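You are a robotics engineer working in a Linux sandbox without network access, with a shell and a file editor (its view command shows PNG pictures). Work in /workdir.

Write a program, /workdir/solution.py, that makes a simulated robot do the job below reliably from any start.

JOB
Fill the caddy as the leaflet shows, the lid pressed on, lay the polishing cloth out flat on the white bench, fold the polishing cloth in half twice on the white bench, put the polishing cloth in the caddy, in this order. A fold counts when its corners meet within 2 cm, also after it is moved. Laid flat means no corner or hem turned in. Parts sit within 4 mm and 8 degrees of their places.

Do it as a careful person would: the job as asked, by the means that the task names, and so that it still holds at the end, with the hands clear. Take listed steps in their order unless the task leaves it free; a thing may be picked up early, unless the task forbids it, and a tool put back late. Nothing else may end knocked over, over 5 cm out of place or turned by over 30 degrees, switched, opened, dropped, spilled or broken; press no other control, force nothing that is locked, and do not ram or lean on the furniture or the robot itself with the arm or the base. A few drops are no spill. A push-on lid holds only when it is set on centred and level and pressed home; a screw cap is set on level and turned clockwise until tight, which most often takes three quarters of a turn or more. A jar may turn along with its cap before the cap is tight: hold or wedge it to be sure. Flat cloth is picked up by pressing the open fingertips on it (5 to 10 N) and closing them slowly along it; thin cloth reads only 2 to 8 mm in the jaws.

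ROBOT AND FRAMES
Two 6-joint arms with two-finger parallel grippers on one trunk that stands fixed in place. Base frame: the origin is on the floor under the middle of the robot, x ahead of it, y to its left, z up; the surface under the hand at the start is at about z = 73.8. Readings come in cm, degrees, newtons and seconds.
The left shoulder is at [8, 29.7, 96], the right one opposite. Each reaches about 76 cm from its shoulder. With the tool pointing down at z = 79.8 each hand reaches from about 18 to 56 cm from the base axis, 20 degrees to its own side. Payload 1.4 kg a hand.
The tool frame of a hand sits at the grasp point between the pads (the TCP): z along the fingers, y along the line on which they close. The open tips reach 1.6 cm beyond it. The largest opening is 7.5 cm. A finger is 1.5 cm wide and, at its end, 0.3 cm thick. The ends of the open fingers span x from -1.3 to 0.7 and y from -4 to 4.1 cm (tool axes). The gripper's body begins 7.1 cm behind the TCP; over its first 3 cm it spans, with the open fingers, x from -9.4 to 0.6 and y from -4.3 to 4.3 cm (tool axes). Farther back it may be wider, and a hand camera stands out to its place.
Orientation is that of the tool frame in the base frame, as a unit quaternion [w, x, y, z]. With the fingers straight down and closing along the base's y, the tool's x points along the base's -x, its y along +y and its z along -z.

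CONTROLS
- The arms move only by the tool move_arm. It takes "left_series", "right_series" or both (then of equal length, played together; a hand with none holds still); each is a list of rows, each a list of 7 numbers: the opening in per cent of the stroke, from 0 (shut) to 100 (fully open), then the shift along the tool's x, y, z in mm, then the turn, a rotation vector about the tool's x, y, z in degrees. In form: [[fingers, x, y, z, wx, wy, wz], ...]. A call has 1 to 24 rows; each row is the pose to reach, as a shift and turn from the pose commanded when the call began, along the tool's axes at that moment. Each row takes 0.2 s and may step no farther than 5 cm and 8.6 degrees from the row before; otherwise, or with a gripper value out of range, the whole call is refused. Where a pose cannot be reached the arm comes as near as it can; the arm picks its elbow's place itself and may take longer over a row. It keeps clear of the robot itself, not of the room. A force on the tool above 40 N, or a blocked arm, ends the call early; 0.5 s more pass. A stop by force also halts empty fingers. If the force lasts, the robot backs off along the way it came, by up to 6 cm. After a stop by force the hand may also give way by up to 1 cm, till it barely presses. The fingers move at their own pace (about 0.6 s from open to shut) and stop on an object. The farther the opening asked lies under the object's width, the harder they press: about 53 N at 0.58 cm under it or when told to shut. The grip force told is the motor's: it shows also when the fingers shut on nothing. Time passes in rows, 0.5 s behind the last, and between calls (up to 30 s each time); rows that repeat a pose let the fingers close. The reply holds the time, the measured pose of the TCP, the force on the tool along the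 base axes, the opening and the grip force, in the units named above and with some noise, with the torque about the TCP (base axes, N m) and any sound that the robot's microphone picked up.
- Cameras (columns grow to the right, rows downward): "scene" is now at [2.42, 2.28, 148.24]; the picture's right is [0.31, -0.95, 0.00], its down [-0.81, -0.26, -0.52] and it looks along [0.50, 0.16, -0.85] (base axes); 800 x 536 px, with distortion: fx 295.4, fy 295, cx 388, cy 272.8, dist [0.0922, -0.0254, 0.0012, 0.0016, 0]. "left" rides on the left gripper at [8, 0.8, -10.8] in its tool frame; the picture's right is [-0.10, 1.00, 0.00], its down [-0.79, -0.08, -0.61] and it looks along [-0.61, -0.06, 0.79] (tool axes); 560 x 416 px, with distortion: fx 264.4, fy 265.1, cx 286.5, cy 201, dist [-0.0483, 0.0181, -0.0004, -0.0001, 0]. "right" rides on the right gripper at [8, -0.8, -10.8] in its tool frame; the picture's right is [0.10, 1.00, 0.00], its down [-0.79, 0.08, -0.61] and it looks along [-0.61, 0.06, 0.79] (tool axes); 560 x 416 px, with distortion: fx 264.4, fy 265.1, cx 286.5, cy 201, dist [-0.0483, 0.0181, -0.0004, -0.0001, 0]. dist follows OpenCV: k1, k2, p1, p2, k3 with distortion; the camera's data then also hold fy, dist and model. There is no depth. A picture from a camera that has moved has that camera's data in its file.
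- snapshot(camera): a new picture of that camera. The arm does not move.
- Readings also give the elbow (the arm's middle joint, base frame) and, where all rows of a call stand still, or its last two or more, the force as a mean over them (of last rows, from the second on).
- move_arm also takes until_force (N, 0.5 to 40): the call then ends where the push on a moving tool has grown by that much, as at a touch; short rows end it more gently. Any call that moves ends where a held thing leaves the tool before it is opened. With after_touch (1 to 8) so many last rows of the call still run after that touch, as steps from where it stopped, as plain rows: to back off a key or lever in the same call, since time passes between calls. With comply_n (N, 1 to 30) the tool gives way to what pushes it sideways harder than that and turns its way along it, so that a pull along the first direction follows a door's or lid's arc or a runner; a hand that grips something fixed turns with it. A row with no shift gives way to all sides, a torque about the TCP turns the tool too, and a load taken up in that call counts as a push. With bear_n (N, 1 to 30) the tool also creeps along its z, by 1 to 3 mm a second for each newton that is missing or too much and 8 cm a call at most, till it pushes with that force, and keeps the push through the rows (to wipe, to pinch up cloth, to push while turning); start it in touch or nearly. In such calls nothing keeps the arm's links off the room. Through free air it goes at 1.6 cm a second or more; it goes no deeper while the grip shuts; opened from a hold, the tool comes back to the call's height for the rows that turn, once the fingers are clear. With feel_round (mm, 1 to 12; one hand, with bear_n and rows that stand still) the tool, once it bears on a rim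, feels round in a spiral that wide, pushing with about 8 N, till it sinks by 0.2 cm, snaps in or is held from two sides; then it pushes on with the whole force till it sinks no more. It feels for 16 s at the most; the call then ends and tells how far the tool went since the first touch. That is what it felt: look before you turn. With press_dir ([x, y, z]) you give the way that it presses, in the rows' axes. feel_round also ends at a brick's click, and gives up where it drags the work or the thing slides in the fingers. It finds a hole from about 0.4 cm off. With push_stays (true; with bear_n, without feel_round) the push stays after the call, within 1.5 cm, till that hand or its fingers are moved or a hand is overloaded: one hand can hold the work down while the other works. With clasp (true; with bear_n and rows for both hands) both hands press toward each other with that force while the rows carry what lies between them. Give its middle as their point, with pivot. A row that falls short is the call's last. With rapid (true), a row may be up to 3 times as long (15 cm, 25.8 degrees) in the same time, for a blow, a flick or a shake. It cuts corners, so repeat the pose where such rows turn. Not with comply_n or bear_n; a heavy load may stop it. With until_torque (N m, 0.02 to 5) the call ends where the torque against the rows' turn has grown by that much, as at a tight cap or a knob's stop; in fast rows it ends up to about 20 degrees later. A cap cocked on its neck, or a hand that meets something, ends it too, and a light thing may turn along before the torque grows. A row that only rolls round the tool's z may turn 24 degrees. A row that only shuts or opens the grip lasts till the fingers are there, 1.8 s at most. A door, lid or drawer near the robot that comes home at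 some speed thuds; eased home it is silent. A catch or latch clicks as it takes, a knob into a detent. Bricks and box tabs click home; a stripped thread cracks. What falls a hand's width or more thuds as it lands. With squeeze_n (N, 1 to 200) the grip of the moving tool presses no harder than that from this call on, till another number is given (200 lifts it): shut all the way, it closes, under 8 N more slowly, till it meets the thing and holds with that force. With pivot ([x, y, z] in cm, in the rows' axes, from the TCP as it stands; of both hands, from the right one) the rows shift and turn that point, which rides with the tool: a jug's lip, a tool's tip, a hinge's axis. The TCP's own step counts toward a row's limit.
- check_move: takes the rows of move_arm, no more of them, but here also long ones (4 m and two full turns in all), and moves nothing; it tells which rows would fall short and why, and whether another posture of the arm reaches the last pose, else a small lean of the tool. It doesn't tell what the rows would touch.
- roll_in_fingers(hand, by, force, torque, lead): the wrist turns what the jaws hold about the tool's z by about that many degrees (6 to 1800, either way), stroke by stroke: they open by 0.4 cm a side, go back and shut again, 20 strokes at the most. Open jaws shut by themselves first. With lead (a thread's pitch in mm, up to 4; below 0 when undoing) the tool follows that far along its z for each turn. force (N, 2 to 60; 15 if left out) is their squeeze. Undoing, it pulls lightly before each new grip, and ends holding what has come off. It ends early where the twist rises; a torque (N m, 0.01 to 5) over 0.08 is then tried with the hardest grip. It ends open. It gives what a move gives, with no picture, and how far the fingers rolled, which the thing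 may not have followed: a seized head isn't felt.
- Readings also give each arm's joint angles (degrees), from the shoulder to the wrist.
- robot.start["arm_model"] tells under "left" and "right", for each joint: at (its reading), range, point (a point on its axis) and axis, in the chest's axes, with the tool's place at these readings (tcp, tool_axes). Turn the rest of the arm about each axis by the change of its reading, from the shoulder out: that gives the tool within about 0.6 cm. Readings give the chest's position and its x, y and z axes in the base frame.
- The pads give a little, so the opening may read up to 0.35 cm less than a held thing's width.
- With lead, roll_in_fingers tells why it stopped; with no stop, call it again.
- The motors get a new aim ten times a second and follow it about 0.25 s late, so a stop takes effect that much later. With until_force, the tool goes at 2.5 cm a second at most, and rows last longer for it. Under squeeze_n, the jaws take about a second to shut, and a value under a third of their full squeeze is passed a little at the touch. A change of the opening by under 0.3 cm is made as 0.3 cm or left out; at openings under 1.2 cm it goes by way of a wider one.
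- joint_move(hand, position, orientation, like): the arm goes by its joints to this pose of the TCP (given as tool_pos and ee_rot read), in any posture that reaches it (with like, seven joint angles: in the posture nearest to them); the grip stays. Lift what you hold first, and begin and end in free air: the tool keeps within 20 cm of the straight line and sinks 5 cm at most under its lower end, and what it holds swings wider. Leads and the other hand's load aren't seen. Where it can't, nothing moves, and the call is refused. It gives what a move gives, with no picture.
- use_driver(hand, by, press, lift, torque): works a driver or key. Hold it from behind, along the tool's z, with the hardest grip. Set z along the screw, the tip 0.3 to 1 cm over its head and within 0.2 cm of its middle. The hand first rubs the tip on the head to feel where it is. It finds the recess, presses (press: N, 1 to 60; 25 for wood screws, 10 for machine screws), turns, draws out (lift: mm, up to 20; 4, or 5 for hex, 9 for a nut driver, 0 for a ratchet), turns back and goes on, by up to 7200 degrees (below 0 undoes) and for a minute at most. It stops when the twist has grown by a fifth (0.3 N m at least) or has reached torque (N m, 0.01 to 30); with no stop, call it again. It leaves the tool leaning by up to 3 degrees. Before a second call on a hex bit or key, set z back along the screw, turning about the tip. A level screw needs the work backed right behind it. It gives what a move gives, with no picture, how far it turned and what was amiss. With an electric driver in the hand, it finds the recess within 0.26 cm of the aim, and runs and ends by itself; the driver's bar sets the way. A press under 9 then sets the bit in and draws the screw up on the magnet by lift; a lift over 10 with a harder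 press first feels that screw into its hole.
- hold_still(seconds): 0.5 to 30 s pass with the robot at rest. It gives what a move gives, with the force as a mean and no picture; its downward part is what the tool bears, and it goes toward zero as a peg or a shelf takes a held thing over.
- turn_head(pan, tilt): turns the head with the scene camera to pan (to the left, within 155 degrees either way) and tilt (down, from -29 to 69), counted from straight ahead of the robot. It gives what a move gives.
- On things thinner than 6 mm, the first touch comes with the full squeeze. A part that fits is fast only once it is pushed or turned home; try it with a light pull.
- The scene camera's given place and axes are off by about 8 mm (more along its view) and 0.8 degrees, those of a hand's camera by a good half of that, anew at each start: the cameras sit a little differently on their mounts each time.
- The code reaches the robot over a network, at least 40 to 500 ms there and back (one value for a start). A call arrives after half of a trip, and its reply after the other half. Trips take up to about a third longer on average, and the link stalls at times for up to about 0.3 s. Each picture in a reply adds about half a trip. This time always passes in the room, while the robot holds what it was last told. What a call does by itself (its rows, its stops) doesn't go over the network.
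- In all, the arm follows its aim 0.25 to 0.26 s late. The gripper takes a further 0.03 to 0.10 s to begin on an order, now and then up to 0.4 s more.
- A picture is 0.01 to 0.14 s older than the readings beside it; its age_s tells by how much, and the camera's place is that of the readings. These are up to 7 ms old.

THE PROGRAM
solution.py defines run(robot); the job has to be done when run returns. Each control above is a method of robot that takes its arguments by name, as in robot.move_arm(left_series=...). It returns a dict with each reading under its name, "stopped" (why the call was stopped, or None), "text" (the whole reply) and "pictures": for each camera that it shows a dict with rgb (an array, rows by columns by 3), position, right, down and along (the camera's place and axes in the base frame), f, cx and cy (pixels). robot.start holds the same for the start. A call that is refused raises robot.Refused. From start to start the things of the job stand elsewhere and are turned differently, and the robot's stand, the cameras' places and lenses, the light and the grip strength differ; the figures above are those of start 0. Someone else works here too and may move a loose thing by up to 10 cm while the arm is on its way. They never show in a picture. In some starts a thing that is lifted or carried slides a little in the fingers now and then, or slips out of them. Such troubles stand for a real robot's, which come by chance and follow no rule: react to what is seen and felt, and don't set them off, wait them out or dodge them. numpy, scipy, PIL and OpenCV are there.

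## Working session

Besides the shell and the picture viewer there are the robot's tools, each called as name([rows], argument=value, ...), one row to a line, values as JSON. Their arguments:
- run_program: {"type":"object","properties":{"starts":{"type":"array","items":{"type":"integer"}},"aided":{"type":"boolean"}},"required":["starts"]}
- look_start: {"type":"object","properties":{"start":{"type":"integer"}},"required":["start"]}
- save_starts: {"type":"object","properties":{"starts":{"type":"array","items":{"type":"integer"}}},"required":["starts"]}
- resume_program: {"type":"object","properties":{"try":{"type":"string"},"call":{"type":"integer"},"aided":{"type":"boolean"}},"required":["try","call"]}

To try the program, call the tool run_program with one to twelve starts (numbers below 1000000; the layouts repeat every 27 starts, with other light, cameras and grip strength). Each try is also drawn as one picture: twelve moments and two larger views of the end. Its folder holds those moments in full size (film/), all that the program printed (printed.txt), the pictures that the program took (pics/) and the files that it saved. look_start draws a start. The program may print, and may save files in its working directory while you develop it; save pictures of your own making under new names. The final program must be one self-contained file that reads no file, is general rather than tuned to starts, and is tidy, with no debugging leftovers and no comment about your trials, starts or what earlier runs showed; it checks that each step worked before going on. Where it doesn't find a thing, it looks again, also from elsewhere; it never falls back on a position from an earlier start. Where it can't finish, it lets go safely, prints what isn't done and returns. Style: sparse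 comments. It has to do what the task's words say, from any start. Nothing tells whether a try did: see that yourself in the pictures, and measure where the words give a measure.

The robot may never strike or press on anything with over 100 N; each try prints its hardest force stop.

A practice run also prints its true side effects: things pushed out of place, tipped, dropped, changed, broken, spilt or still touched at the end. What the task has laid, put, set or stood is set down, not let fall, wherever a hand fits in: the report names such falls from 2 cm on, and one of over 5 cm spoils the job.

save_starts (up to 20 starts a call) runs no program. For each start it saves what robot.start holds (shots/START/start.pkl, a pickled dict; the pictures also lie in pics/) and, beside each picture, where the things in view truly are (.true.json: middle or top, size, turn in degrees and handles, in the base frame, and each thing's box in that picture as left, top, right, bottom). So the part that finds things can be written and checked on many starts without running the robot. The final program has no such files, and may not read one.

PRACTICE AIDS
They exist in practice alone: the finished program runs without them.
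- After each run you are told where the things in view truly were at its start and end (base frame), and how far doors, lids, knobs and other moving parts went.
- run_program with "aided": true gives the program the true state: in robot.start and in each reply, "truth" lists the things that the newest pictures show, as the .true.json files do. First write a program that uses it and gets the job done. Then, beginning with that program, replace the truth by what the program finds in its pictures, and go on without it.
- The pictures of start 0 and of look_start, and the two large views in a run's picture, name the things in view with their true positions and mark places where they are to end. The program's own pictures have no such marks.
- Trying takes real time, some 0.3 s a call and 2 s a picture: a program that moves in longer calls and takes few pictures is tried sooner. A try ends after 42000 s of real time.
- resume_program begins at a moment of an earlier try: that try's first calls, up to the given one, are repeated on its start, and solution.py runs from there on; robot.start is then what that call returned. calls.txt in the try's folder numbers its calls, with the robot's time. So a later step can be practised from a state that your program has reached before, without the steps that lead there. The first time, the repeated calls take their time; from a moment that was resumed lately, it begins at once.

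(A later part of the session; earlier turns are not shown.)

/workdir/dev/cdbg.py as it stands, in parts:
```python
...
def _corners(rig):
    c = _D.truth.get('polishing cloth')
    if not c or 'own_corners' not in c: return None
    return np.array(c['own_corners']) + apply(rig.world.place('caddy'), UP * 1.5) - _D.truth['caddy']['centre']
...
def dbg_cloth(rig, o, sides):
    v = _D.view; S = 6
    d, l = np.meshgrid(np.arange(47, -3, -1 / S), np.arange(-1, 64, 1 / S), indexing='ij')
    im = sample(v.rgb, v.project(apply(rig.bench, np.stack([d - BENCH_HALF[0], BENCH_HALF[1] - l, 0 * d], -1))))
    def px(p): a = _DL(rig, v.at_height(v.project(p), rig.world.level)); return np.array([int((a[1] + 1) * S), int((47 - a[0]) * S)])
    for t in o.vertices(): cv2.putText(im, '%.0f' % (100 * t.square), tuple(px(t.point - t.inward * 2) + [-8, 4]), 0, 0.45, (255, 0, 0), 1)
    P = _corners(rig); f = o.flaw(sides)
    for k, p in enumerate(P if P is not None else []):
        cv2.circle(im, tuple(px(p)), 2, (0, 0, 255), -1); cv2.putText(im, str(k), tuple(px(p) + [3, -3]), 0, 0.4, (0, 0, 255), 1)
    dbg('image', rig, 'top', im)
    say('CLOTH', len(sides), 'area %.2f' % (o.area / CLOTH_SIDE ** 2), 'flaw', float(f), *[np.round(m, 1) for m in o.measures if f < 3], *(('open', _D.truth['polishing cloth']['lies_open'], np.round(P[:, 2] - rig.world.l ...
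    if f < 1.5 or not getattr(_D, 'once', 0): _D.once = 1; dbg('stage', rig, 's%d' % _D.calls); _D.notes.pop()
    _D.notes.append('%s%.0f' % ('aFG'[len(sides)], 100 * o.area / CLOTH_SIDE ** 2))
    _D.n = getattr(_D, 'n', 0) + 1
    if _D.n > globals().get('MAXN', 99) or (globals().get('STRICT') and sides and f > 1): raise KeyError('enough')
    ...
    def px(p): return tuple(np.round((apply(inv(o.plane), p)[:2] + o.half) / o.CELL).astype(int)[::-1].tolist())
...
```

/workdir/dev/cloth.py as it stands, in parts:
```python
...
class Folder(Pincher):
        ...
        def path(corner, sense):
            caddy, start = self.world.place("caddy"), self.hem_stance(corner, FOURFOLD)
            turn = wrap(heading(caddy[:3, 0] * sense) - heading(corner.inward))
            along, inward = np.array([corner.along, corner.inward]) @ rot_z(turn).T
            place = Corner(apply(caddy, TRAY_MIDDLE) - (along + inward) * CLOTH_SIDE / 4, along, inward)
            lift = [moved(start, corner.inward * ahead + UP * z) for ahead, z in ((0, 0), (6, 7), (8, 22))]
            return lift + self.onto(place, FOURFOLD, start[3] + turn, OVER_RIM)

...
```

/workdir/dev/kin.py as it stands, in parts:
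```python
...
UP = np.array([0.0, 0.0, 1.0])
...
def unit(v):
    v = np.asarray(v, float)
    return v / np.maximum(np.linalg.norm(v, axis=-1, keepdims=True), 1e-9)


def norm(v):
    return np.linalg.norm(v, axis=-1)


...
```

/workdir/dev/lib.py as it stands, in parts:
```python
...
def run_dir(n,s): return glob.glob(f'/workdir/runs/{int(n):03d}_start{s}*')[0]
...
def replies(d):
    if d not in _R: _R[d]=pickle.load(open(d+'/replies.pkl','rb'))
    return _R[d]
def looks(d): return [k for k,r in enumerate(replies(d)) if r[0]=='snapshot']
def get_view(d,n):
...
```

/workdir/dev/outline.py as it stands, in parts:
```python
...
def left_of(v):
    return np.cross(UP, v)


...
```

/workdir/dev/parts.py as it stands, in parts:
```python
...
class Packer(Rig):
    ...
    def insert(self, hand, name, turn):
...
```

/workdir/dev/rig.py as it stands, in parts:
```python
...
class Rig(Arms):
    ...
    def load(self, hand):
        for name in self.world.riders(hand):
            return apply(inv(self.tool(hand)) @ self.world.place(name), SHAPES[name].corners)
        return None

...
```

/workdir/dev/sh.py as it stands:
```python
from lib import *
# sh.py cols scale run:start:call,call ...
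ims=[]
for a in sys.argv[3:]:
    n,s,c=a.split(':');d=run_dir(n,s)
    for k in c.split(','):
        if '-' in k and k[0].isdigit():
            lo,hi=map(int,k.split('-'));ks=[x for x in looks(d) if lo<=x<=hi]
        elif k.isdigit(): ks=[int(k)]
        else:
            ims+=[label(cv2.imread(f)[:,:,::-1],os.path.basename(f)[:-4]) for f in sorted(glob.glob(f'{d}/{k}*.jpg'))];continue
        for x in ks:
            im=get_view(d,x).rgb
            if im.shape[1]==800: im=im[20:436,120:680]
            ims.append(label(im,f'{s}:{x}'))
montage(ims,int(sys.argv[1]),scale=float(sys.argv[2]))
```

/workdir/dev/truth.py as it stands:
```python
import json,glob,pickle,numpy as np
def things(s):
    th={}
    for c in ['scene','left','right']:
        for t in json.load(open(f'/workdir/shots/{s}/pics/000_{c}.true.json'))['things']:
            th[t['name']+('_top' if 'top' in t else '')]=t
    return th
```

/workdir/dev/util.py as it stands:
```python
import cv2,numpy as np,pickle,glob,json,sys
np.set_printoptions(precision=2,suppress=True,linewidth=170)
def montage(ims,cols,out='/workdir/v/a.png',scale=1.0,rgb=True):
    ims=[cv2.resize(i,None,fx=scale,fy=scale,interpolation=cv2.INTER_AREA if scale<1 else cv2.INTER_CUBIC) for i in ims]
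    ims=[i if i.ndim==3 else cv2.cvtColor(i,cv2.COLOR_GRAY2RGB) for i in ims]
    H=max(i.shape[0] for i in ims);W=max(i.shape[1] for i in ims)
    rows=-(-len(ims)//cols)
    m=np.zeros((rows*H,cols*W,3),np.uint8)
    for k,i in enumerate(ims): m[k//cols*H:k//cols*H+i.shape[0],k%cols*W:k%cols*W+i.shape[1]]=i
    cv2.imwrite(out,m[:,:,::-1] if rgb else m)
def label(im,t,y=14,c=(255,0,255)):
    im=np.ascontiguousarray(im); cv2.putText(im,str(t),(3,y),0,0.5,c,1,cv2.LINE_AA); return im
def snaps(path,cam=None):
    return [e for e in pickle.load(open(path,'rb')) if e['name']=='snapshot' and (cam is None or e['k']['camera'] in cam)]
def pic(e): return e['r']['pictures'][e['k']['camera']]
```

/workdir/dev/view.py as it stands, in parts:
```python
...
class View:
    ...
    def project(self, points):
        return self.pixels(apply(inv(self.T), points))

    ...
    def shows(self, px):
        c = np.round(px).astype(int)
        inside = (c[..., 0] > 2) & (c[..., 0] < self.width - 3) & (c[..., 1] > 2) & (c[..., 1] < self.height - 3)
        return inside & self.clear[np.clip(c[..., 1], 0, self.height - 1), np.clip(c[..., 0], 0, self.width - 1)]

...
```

View /workdir/v/a.png

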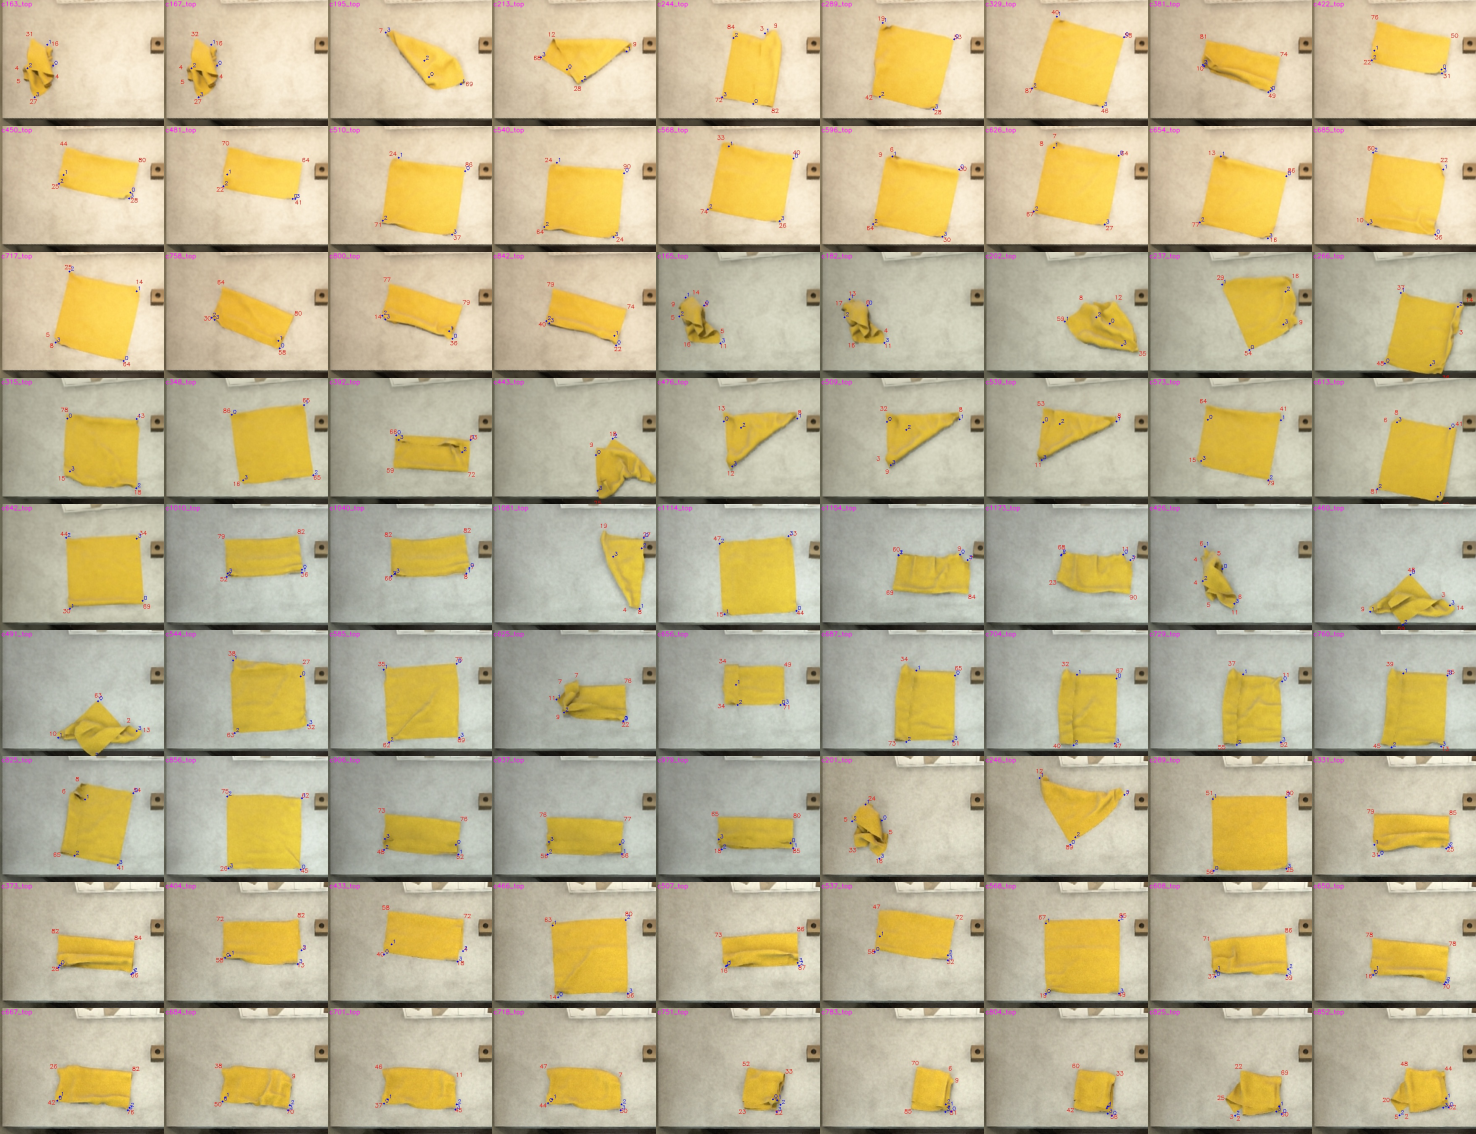

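```bash
cd /workdir && cat dev/c2.py dev/c4.py dev/c5.py | cut -c1-260; for r in 29 30 36 37 38 42 45; do echo "== $r"; dev/lg $r 7 0 2000 'follow\|route\| obs \|touch\|STAGE\| inf \|^ \| hold \|lay \|corner\|peek\|DOWN' 150 | head -14; done
```

```text
def smooth(rig, o, k, force):
    middle, axes, size = o.box(); C = box_corners(middle, axes, size - 6)[[k, k + 2]]
    C = C[np.argsort(-C @ rig.site[:3, 1])]
    out = {h: unit(c - middle) for h, c in zip(HANDS, C)}
    cost, ways = rig.choose({h: [np.r_[rig.grounded(c), heading(c - arm_root(h))]] for h, c in zip(HANDS, C)}, 80)
    say('smooth', float(cost), *_ways(rig, ways))
    for h in HANDS: rig.hover(h, ways[h][0], 1.5, 4)
    for h in HANDS: rig.touch(h, ways[h][0], force)
    at = {h: np.r_[rig.tips(h), ways[h][0, 3:]] for h in HANDS}
    rig.play({h: [(rig.pushing(h, rig.reach(h, moved(at[h], out[h] * d))[0], -UP * force + out[h] * 2 * d), 1.5) for d in np.linspace(0, 2, 6)] for h in HANDS})
    say('  went', *[(rig.tips(h) - at[h][:3]) @ np.array([out[h], UP]).T for h in HANDS])
    for h in HANDS: rig.stance[h] = np.r_[rig.tips(h), at[h][3:]]
    rig.let_go(HANDS, 1.5)
def run(robot):
    rig = restore(Folder, robot); rig.site = rig.find_site()
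    o = rig.see_cloth(); dbg("cloth", rig, o, [])
    for k in range(2 if robot.start['clock'] < 480 else 3):
        if robot.start['clock'] < 480: smooth(rig, o, k, 3)
        else: rig.spread(o, lambda: 0)
        o = rig.see_cloth(); dbg("cloth", rig, o, [])


def run(robot):
    rig = restore(Folder, robot)
    trials = [(0, 4, 8, 4, 2.6, 8), (1, 4, 12, 4, 3.0, 8), (0, 10, 5, 4, 2.6, 14), (1, 10, 8, 3, 2.0, 8)]
    for end, aside, bank, opening, bite, force in trials:
        box = rig.see_cloth().box(); site = rig.site
        out = min(np.vstack([box[1], -box[1]]), key=lambda a: a @ site[:3, 0])
        corner, mate = box_side(*box, out)[::1 - 2 * end]
        way = unit(mate - corner); legs = (-out, way)
        st = SimpleNamespace(aside=aside, bite=bite, opening=opening, force=force)
        cost, ways = rig.choose({'left': [rig.hem_stance(corner, legs, st)]}, 8, flip=0.5)
        s = ways['left'][0]; s[5] = bank * np.sign(left_of(toward(s[3])) @ way)
        say('TRIAL', end, aside, bank, opening, bite, force)
        try: rig.take_hem('left', s, corner, legs, st)
        except Slip as e: say(e); continue
        s = rig.stance['left']
        rig.carry({'left': [moved(s, UP * 2)]})
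        dbg('down', rig, {'left': (corner, legs)})
        s = moved(s, -way * 3 - UP * 1); s[5] = 35 * np.sign(s[5])
        rig.carry({'left': [s]})
        rig.let_go({'left': moved(s, -rig.tool('left')[:3, 2] * 3.5)}, 1.4)
DOWN = 1


class Enough(Exception): pass
def run(robot):
    rig = restore(Folder, robot)
    o = rig.see_cloth(); rig.site = S = rig.find_site()
    stretch = rig.stretch
    def stop(): stretch(); raise Enough
    rig.stretch = stop
    try: rig.first_fold(o)
    except Enough: pass
    A = S[:3, :3].T; home = dict(rig.stance)
    def show(tag):
        v = rig.look('left'); cv2.imwrite('p%03d.jpg' % _D.calls, v.rgb[:, :, ::-1]); P = _corners(rig)
        say(tag, np.round(A @ (P[0] - P[3]), 1), np.round(A @ (P[1] - P[2]), 1), rig.gap('left'), rig.gap('right'))
    def go(pts, **k): rig.carry({h: [moved(home[h], A[0] * x + UP * (z - HANG)) for x, z in pts] for h in HANDS}, **k)
    show('hang')
    for amp in (1.0, 2.0):
        go([(amp * (-1) ** k, HANG) for k in range(8)] + [(0, HANG)], step=4.4); show('shake %.0f' % amp)
    go([(x, HANG) for x in (4, -4, 4, -4, 0)], step=4.4); show('swing')
    go([(0, HANG + z) for z in (2, -2, 2, -2, 2, -2, 0)], step=4.4); show('bob')
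    go([(-12, 33), (-10, 30.5)]); show('low')
    go([(0, 28)]); show('drag')
    go([(8, 26)]); show('drag')
    go([(14, 16)]); show('laid')
== 29
3 449s track None stand 0.80 [55.34 -3.15 75.38] False
3 449s CLOTH 0 area 0.93 flaw 1.56 [28.3 29. ] 0.60 1.40 open 0.94 
3 449s smooth 0.15 l [36.3 29.9]>[36.3 29.9] roll 0>0 tilt 12 lean 0 r [ 6.7 42.3]>[ 6.7 42.3] roll 0>0 tilt 12 lean 0
13 469s went [2.15 0.09] [ 1.44 -0. ]
18 481s CLOTH 0 area 0.95 flaw 1.17 [28.7 28.6] 0.90 0.90 open 0.96 
18 481s smooth 0.49 l [15.6 20.3]>[15.6 20.3] roll 0>0 tilt 0 lean 0 r [28.2 49.8]>[28.2 49.8] roll 0>0 tilt 35 lean 0
27 497s went [ 2.39 -0.08] [ 3.12 -0.01]
32 508s CLOTH 0 area 0.94 flaw 1.57 [28.3 28.5] 1.00 1.10 open 0.94 
== 30
3 507s track None stand 0.80 [55.35 -3.16 75.38] False
3 507s CLOTH 0 area 0.93 flaw 1.62 [28.2 28.9] 0.70 1.20 open 0.94 
11 523s pinch right 0.18 [75.32 0. ]
19 535s pinch left 0.26 [ 75.32 -12. ]
23 543s stretch 30.08 27.31
31 566s CLOTH 0 area 0.96 flaw 3.34 [29.4 29.6] 4.70 3.30 open 0.97 
39 581s pinch right 0.18 [-1.68 35. ]
48 596s pinch left 0.18 [-21.68 24. ]
52 603s stretch 29.62 27.46
60 627s CLOTH 0 area 0.91 flaw 3.25 [26.8 29.3] 0.70 2.00 open 0.92 
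68 642s pinch left 0.13 [-14.99 0. ]
76 656s ! {'right': 'row 4 (row 4: the arm would meet the other arm; short by 1.1 cm and 0.0 degrees)'}
76 656s pinch right 0.18 [25.01 35. ]
79 663s stretch 30.51 27.97
== 36
3 636s TRIAL 0 4 8 4 2.60 8
11 650s pinch left 0.21 [-15.35 0. -8. ]
19 661s TRIAL 1 4 12 4 3.00 8
28 675s pinch left 0.21 [-17.11 0. 12. ]
36 687s TRIAL 0 10 5 4 2.60 14
38 692s the cloth wasn't where it had been seen
40 697s TRIAL 1 10 8 3 2.00 8
42 702s the cloth wasn't where it had been seen
== 37
3 570s CLOTH 0 area 0.96 flaw 0.87 [29.1 29.1] 1.20 0.80 open 0.97 
12 587s pinch left 0.13 [-99.12 0. 0. ]
20 598s pinch right 0.16 [80.88 12. 0. ]
25 604s stretch 30.31 27.76
42 633s CLOTH 1 area 0.48 flaw 1.04 [13.4 30. ] 0.50 1.50 open 0.47 MEET pairs [3.78 1.03] all 29.2
42 633s Traceback (most recent call last):
KeyError: 'enough'

== 38
12 588s pinch left 0.13 [-99.12 0. 0. ]
20 599s ! {'stopped': 'stopped in row 3 (right hand): the held thing left the tool; the commanded pose is now the measur
21 600s pinch right 0.00 [80.88 12. 0. ]
30 610s pinch right 0.18 [80.88 12. 0. ]
33 617s stretch 30.31 27.52
35 618s hang [ -1.3 0.5 -29.5] [ 0.8 0.5 -27.9] 0.13 0.18
37 620s shake 1 [ -1. 0.2 -29.5] [ 0.4 0.1 -27.9] 0.13 0.18
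39 624s shake 2 [ -2.7 0.5 -29.4] [ -0.3 1.6 -28.1] 0.13 0.18
41 627s swing [ 7.9 -0.8 -28.5] [ 10.4 -0.5 -25.9] 0.13 0.18
43 631s bob [ -2.2 -1. -29.4] [ 1.4 -0.7 -27.7] 0.13 0.18
45 633s low [ -0.8 0. -29.6] [ 2.1 -0.2 -28.7] 0.13 0.18
47 635s drag [ -5.2 0.3 -28.3] [ -0.5 -0.1 -27.9] 0.13 0.18
49 637s drag [ -7.9 0.2 -26.3] [ -6.5 -0.1 -25.9] 0.13 0.18
51 639s laid [-12.4 0.4 -15.6] [-11.4 0. -14.6] 0.13 0.18
== 42
3 760s CLOTH 0 area 0.26 flaw 11.59 open 0.27 
11 779s pinch left 0.26 [ 50.48 -24. -0. ]
18 791s pinch right 0.00 [70.48 46. 0. ]
26 802s pinch right 0.26 [70.48 46. 0. ]
29 808s stretch 15.74 13.23
41 842s CLOTH 0 area 0.37 flaw 11.57 open 0.36 
49 863s pinch right 0.36 [70.94 35. 0. ]
59 881s pinch left 0.31 [-89.06 24. 0. ]
62 887s stretch 22.17 19.57
74 918s CLOTH 0 area 0.39 flaw 8.87 open 0.38 
81 937s pinch left 0.29 [-43.07 24. 0. ]
89 950s pinch right 0.21 [96.93 24. 0. ]
94 959s stretch 26.84 24.78
106 993s CLOTH 0 area 0.66 flaw 7.15 open 0.66 
== 45
4 760s CLOTH 2 area 0.26 flaw 0.43 [-0.2 0.1 0.5 0.4] 0.60 0.30 open 0.27 [0.9 0.7 0.7 1.5] MEET [1.5 0.6] all 1.6
6 770s SLIP the cloth wasn't where it had been seen
8 776s CLOTH 2 area 0.26 flaw 0.42 [-0.2 0.1 0.5 0.4] 0.60 0.30 open 0.27 [0.9 0.7 0.7 1.5] MEET [1.5 0.6] all 1.6
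10 787s SLIP the cloth wasn't where it had been seen
12 792s CLOTH 2 area 0.26 flaw 0.42 [-0.2 0. 0.5 0.4] 0.60 0.30 open 0.27 [0.9 0.7 0.7 1.5] MEET [1.5 0.6] all 1.6
14 803s SLIP the cloth wasn't where it had been seen
16 808s CLOTH 2 area 0.26 flaw 0.42 [-0.2 0.1 0.5 0.4] 0.60 0.30 open 0.27 [0.9 0.7 0.7 1.5] MEET [1.5 0.6] all 1.6
18 819s SLIP the cloth wasn't where it had been seen
20 824s CLOTH 2 area 0.26 flaw 0.43 [-0.2 0. 0.5 0.4] 0.60 0.40 open 0.27 [0.9 0.7 0.7 1.5] MEET [1.5 0.6] all 1.6
20 824s Traceback (most recent call last):
KeyError: 'enough'
```

```bash
cd /workdir && grep -h "TRIAL\|FOLD2" runs/046_start*/log.txt | cut -d' ' -f3- | sort -k2,2 | cut -c1-170; python - <<'E'
import sys; sys.path.insert(0,'dev')
from lib import *
np.set_printoptions(precision=1,suppress=True,linewidth=200)
for s,ks in ((11,(373,404,433,507,537)),(15,(381,422,450,481)),(14,(979,1010,1040)),(0,(847,877))):
    R=replies(run_dir(46,s))
    for k in ks:
        t=R[k][2]['truth'];c=[x for x in (t['things'] if isinstance(t,dict) else t) if 'cloth' in x['name']][0]
        P=np.array(c['own_corners']);o=np.argsort(P[:,1]);a=unit(P[o[2:]].mean(0)-P[o[:2]].mean(0));A=np.array([a,left_of(a),UP])
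        out=[]
        for pr in (o[:2],o[2:]):
            pr=pr[np.argsort(P[pr,2])];out.append(A@(P[pr[1]]-P[pr[0]]))
        print(s,k,c['lies_open'],*out)
E
```

```text
TRIAL D0 l t0 b-50 [0.53] 0.53 dz [0.8 1.6] moved [-0.0 -0.4] [-0.4 -0.9] all 1.2>0.4
TRIAL D0 l t0 b-50 [0.5] 0.50 dz [1.0 -0.6] moved [-0.9 -0.9] [-0.9 -0.4] all 1.8>2.2
TRIAL D0 r t0 b50 [0.55] 0.55 dz [-1.3 -0.1] moved [0.2 -1.0] [0.5 -1.1] all 1.0>0.5
TRIAL D0 r t0 b50 [0.97, 1.04, 0.53] 0.51 dz [-1.0 -0.3] moved [2.1 -3.2] [-0.2 -2.7] all 3.0>0.8
TRIAL D1 l t0 b-50 [0.34] 0.34 dz [1.8 0.4] moved [2.7 -1.6] [0.0 -2.5] all 2.1>4.1
TRIAL D1 l t0 b-50 [0.45] 0.45 dz [0.3 1.4] moved [-0.1 -1.1] [0.1 -1.5] all 1.8>1.8
TRIAL D1 l t0 b-50 [1.32, 0.42] 0.42 dz [-0.7 1.2] moved [3.2 2.9] [2.1 -3.9] all 2.0>5.8
TRIAL D2 l t0 b-50 [0.25] 0.25 dz [0.5 0.2] moved [0.7 3.0] [0.5 1.9] all 1.7>1.3
TRIAL D2 r t0 b50 [0.22] 0.22 dz [-0.9 -1.2] moved [0.9 1.5] [-0.1 1.5] all 1.6>2.4
TRIAL D2 r t0 b50 [0.27] 0.27 dz [-0.6 -0.5] moved [2.3 0.1] [0.1 -0.4] all 0.7>1.9
TRIAL D3 l t0 b-50 [0.36] 0.36 dz [0.9 1.0] moved [-1.2 0.9] [0.0 -2.4] all 3.3>2.8
TRIAL D3 r t0 b50 [0.25] 0.25 dz [0.3 1.0] moved [-0.1 -0.3] [-0.3 -0.5] all 2.7>2.8
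TRIAL D3 r t0 b50 [0.2] 0.20 dz [-12.7 0.7] moved [0.5 8.1] [-1.0 -0.4] all 4.2>11.6
TRIAL D3 r t0 b50 [0.2] 0.20 dz [-12.8 -0.5] moved [-0.9 11.0] [0.2 3.0] all 1.1>7.3
TRIAL Q0 r t0 b50 [0.55] 0.55 dz [-1.0 -12.5 -2.0 -0.2] moved [-0.4 -1.1] [7.5 6.5] [-1.0 -1.5] [-0.6 -3.0] all 4.4>13.9
TRIAL Q0 r t0 b50 [0.73] 0.50 dz [-18.0 -0.2 2.9 2.9] moved [-4.0 13.8] [0.9 -1.8] [0.8 -2.2] [0.4 -2.9] all 4.2>18.5
TRIAL Q1 r t0 b50 [0.34] 0.34 dz [-16.2 -0.5 0.9 2.0] moved [-2.1 14.5] [-0.3 1.0] [-1.4 -0.2] [-0.7 -0.5] all 2.5>15.9
TRIAL Q2 r t0 b50 [0.5] 0.50 dz [-1.4 -4.0 -2.7 0.3] moved [0.7 -1.7] [-1.0 -0.2] [-0.3 -2.3] [-0.7 -2.1] all 4.2>4.4
TRIAL Q2 r t0 b50 [1.06, 0.62] 0.62 dz [0.4 -0.4 3.4 4.6] moved [0.4 -0.5] [0.5 -1.7] [-0.9 -3.2] [-1.8 -5.9] all 5.4>4.5
TRIAL Q3 l t0 b-50 [0.39] 0.39 dz [-11.6 -11.6 -10.8 -13.1] moved [-1.8 -0.9] [-0.4 -0.6] [-0.4 -2.0] [-1.7 -1.1] all 4.5>4.2
TRIAL Q3 l t0 b-50 [0.3] 0.32 dz [-13.9 -14.0 -13.5 -11.8] moved [1.5 0.6] [-0.0 -0.1] [2.3 -0.1] [2.1 -0.9] all 1.8>2.5
FOLD2 [0.25] [-1.0 2.1 0.0] [-2.1 3.7 0.2] [-0.5 1.8 0.9]
FOLD2 [0.65] [1.3 0.1 0.0] [0.6 -0.4 1.2] [0.5 0.0 1.6]
FOLD2 [0.87, 0.5] [-3.2 1.1 0.9] [0.4 1.1 3.1] [-0.2 2.5 4.8]
11 373 0.42 [0.7 0.5 0. ] [-0.6 -0.6  0.6]
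11 404 0.56 [1.4 6.1 1. ] [2.  0.9 0. ]
11 433 0.57 [1.5 4.9 1. ] [2.5 4.4 0.2]
11 507 0.42 [ 0.4 -1.3  0. ] [0.4 0.4 0.3]
11 537 0.55 [-0.4  2.5  0.8] [0.3 6.7 0.8]
15 381 0.45 [0.6 0.8 0.6] [ 0.2 -0.2  0.7]
15 422 0.53 [ 0.5 -1.3  0.4] [0.1 3.9 0.1]
15 450 0.51 [-0.  -1.8  0.9] [1.  3.8 0.1]
15 481 0.53 [-1.1  0.1  0.7] [0.1 4.8 0.1]
14 979 0.4 [ 1.  -0.9  2.2] [ 0.5 -3.1  1.8]
14 1010 0.5 [0.3 1.6 0.9] [-0.9 -0.5  1.4]
14 1040 0.51 [1.3 2.6 1. ] [-1.9 -0.1  1.4]
0 847 0.43 [ 0.6 -1.7  0.1] [0.  2.2 0.4]
0 877 0.52 [1.1 0.2 0.4] [-0.2  3.2  0.1]
```

```bash
which gcc cc g++ clang tcc rustc go; python -c "import numba" 2>&1 | tail -1; nproc; python -V; cd /workdir; cat runs/046_start8/printed.txt | cut -c1-600; cat shots/0/pics/*scene*.true.json | python -c "
import json,sys
d=json.load(sys.stdin)
print([k for k in d] if isinstance(d,dict) else '')
for x in (d['things'] if isinstance(d,dict) else d):
    if 'cloth' in x['name']: print(x)"
```

```text
ModuleNotFoundError: No module named 'numba'
2
Python 3.13.15
a24 a24 a72 a97 F49 F36 a39 a41 a77 a96 F49 F47 F48 F50 F48 F48 a65 a97 F50 F46 G26 G26 real 3053s
['time_s', 'things']
{'name': 'polishing cloth', 'centre': [40.2, 47.3, 75.9], 'corners': [[48.3, 49.0, 78.1], [35.2, 53.2, 75.5], [27.5, 44.0, 73.9], [38.1, 39.5, 74.7]], 'top_z': 79.5, 'own_corners': [[43.9, 43.3, 73.9], [48.3, 48.9, 75.6], [37.1, 49.9, 78.7], [27.5, 44.0, 73.9]], 'lies_open': 0.22, 'box': [255, 234, 304, 304]}which: no gcc in (/usr/local/sbin:/usr/local/bin:/usr/sbin:/usr/bin:/sbin:/bin)
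which: no cc in (/usr/local/sbin:/usr/local/bin:/usr/sbin:/usr/bin:/sbin:/bin)
which: no g++ in (/usr/local/sbin:/usr/local/bin:/usr/sbin:/usr/bin:/sbin:/bin)
which: no clang in (/usr/local/sbin:/usr/local/bin:/usr/sbin:/usr/bin:/sbin:/bin)
which: no tcc in (/usr/local/sbin:/usr/local/bin:/usr/sbin:/usr/bin:/sbin:/bin)
which: no rustc in (/usr/local/sbin:/usr/local/bin:/usr/sbin:/usr/bin:/sbin:/bin)
which: no go in (/usr/local/sbin:/usr/local/bin:/usr/sbin:/usr/bin:/sbin:/bin)
```

```bash
cd /workdir && grep -h "FOLD1" runs/046_start{11,8}/log.txt | cut -c1-160; python - <<'E'
import sys; sys.path.insert(0,'dev')
from lib import *
d=run_dir(46,11)
print([ (k,replies(d)[k][1]['camera'][0]) for k in looks(d) if 290<k<375 or 466<k<507 or 568<k<608])
E
dev/lg 46 11 289 331 'follow\|route\| obs \|touch\|STAGE\| inf \|^ \| hold ' 170
```

```text
324 483s FOLD1 v2 [0.25, 0.17] hang [10.8 11.7 38.7 39.3] l [1.9 -4.3 0.0] r [0.9 -0.9 0.7] spans 26.7 29.4
366 575s FOLD1 v1 [0.25, 0.2] hang [10.7 14.8 37.6 39.7] l [0.7 0.6 0.6] r [0.7 -0.5 0.0] spans 28.2 29.5
500 874s FOLD1 v4 [0.25, 0.25] hang [12.2 12.3 36.9 38.3] l [-0.4 -0.4 0.3] r [0.4 1.2 0.0] spans 28.4 28.4
601 1102s FOLD1 v3 [0.25, 0.2] hang [10.4 11.7 37.3 39.8] l [-0.4 -2.2 0.0] r [0.5 -2.7 0.5] spans 28.3 28.4
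643 1193s FOLD1 v0 [0.25, 0.17] hang [8.8 11.6 36.9 37.9] l [-0.6 -1.7 0.1] r [0.5 -1.3 0.8] spans 28.6 28.5
267 482s FOLD1 v1 [0.21, 0.19] hang [9.5 11.1 38.1 38.7] l [0.0 -0.9 0.4] r [1.2 -1.5 -0.1] spans 28.7 29.8
309 577s FOLD1 v3 [0.23, 0.23] hang [10.0 11.0 36.4 37.9] l [-9.2 1.9 -0.1] r [1.2 -2.0 0.0] spans 26.7 18.3
513 995s FOLD1 v4 [0.63, 0.25, 0.23] hang [10.8 11.3 36.2 40.1] l [0.8 -2.6 0.0] r [0.9 -2.4 -0.3] spans 28.1 29.7
554 1088s FOLD1 v2 [0.23, 0.25] hang [10.5 10.6 36.1 36.9] l [1.3 -0.7 0.0] r [0.0 -0.6 -0.2] spans 28.5 29.8
596 1193s FOLD1 v0 [0.21, 0.25] hang [10.4 10.5 36.1 38.0] l [1.5 -1.3 0.7] r [0.4 -1.2 -0.4] spans 28.0 29.9
773 1567s FOLD1 v3 [0.19, 0.15] hang [7.5 9.3 36.0 37.6] l [0.6 0.1 0.4] r [0.5 0.3 0.4] spans 28.6 29.7
[(291, 'l'), (299, 'r'), (309, 'l'), (315, 'l'), (316, 'r'), (324, 's'), (326, 'l'), (329, 'r'), (331, 's'), (333, 'l'), (342, 'r'), (351, 'l'), (357, 'l'), (358, 'r'), (366, 's'), (368, 'l'), (371, 'r'), (373, 's'), (468, 'l'), (476, 'r'), (485, 'l'), (491, 'l'), (492, 'r'), (500, 's'), (502, 'l'), (505, 'r'), (570, 'l'), (577, 'r'), (586, 'l'), (592, 'l'), (593, 'r'), (601, 's'), (603, 'l'), (606, 'r')]
289 410s CLOTH 0 area 0.98 flaw 0.90 [-0.5 -0. -0.3 -0.3] 1.30 0.80 open 0.98 [ 0.6 1. -0. 1.1] 
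289 410s lay 0.10 l [ 2 26]>[17 24] roll -78>-84 tilt 0 bank 0 lean 0 r [ 2 53]>[17 52] roll 31>48 tilt 12 bank 0 lean 0
291 417s corner [0.2 0.5] seen-true [-0.3 0.9 -0.4]
297 427s pinch left 0.25 [-102.25 0. 0. ]
299 430s corner [ 0.3 -0.3] seen-true [-0.1 0.1 -0.8]
305 440s pinch right 0.17 [77.75 12. 0. ]
308 447s stretch 30.62 28.35
310 448s lay -4.39 l [-1 24]>[10 24] roll -81>-84 tilt 24 bank 50 lean 0 r [-1 52]>[10 52] roll 24>41 tilt -12 bank -50 lean 0
315 466s corner [0.3 2.7] seen-true [-0.2 0.1 0.1]
316 466s corner [0.5 1.9] seen-true [ 0.1 0.3 -0.2]
324 483s FOLD1 v2 [0.25, 0.17] hang [10.8 11.7 38.7 39.3] l [1.9 -4.3 0.0] r [0.9 -0.9 0.7] spans 26.7 29.4
331 500s CLOTH 1 area 0.45 flaw 2.14 [-2.8 0.3 -0.2 0. ] 1.30 1.10 open 0.46 [0. 0. 0.1 0.8] MEET [4.7 1.5] all 29.4
331 500s lay 0.35 l [10 27]>[17 26] roll -77>-82 tilt 12 bank 0 lean 0 r [11 50]>[17 50] roll 44>46 tilt 12 bank 0 lean 0
```

```bash
cd /workdir && python dev/sh.py 3 0.85 46:11:315,316,329,491,492,505,592,593,606
```

```text
(no output)
```

View /workdir/v/a.png

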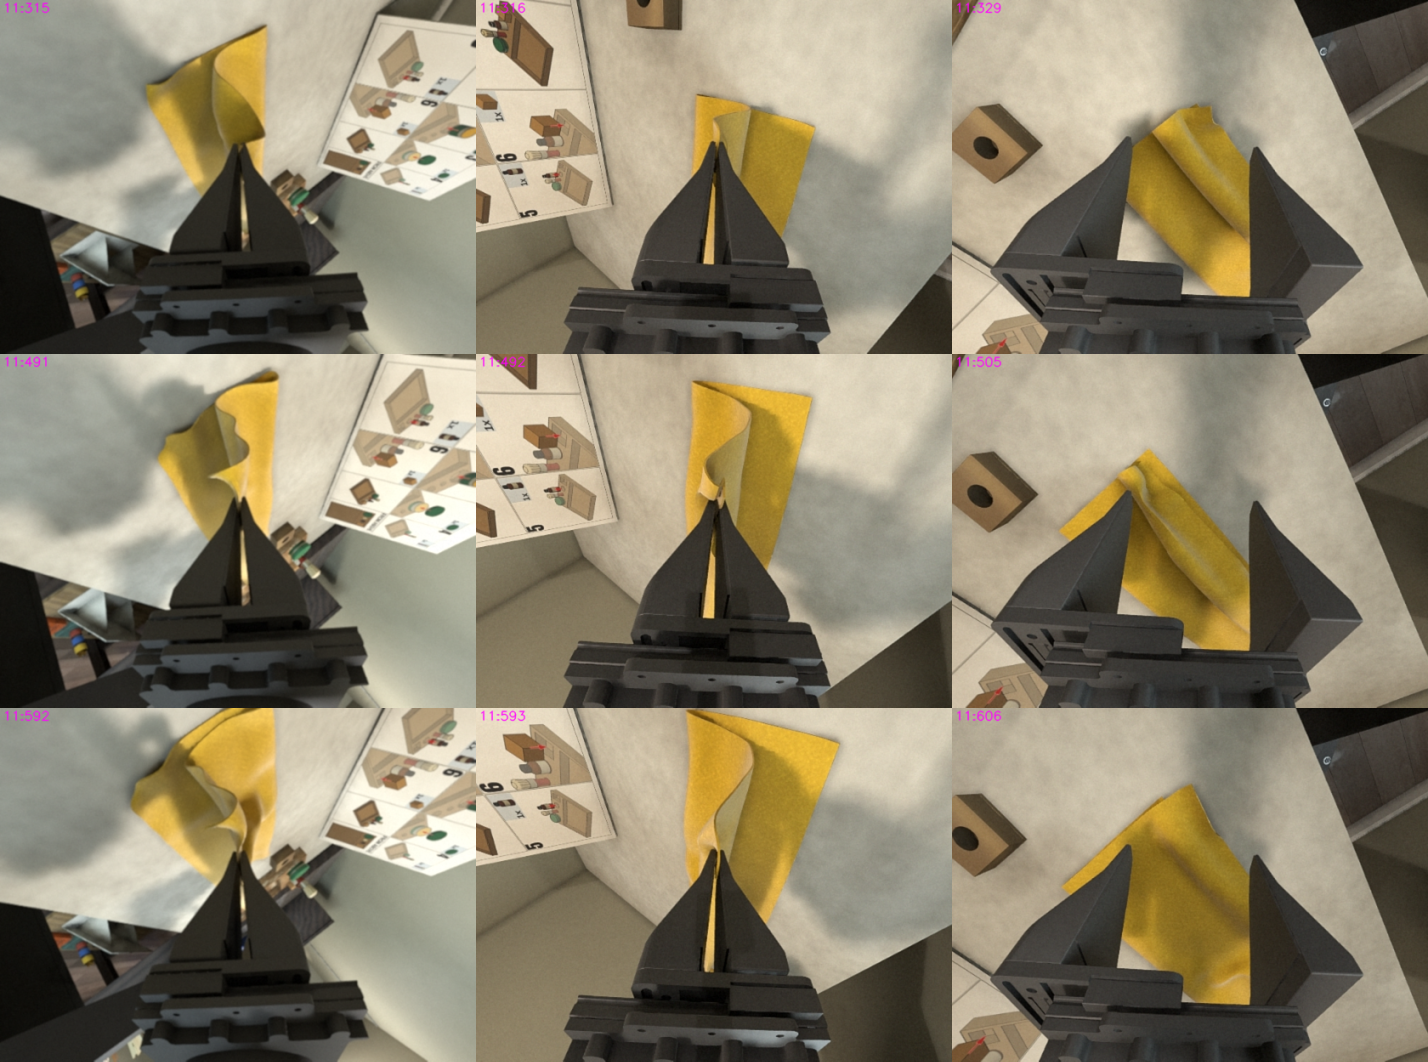

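```bash
cd /workdir && cat > dev/t14.py <<'E'
from lib import *
# t14.py run:start:corner:from:to  zoom on a true corner in all hand views
ims=[]
for a in sys.argv[1:]:
    n,s,c,lo,hi=map(int,a.split(':'));d=run_dir(n,s)
    for k in looks(d):
        if lo<=k<=hi and replies(d)[k][1]['camera']!='scene':
            v=get_view(d,k);t=v.truth.get('polishing cloth')
            if not t: continue
            p=np.array(t['own_corners'][c]);px=v.project(p)
            if norm(p-v.T[:3,3])<30 and v.shows(px[None])[0] and p[2]<v.info['bench'][2,3]+4:
                im=cv2.getRectSubPix(v.rgb,(110,110),tuple(map(float,px)));im=cv2.resize(im,None,fx=2,fy=2,interpolation=cv2.INTER_CUBIC);cv2.circle(im,(110,110),2,(0,0,255),-1)
                ims.append(label(im,f'{s}:{k}'))
montage(ims[:24],6,scale=1)
E
python dev/t14.py 46:4:3:221:940 46:15:1:280:720 46:15:3:640:760 46:3:3:260:400; tail -8 runs/046_start3/log.txt | cut -c1-200
```

```text
    r = getattr(self.r, name)(**k); _D.calls += 1; self.note(r, name, k); return r
           ~~~~~~~~~~~~^^
Refused: row 6 steps farther than a row can; nothing moved
```

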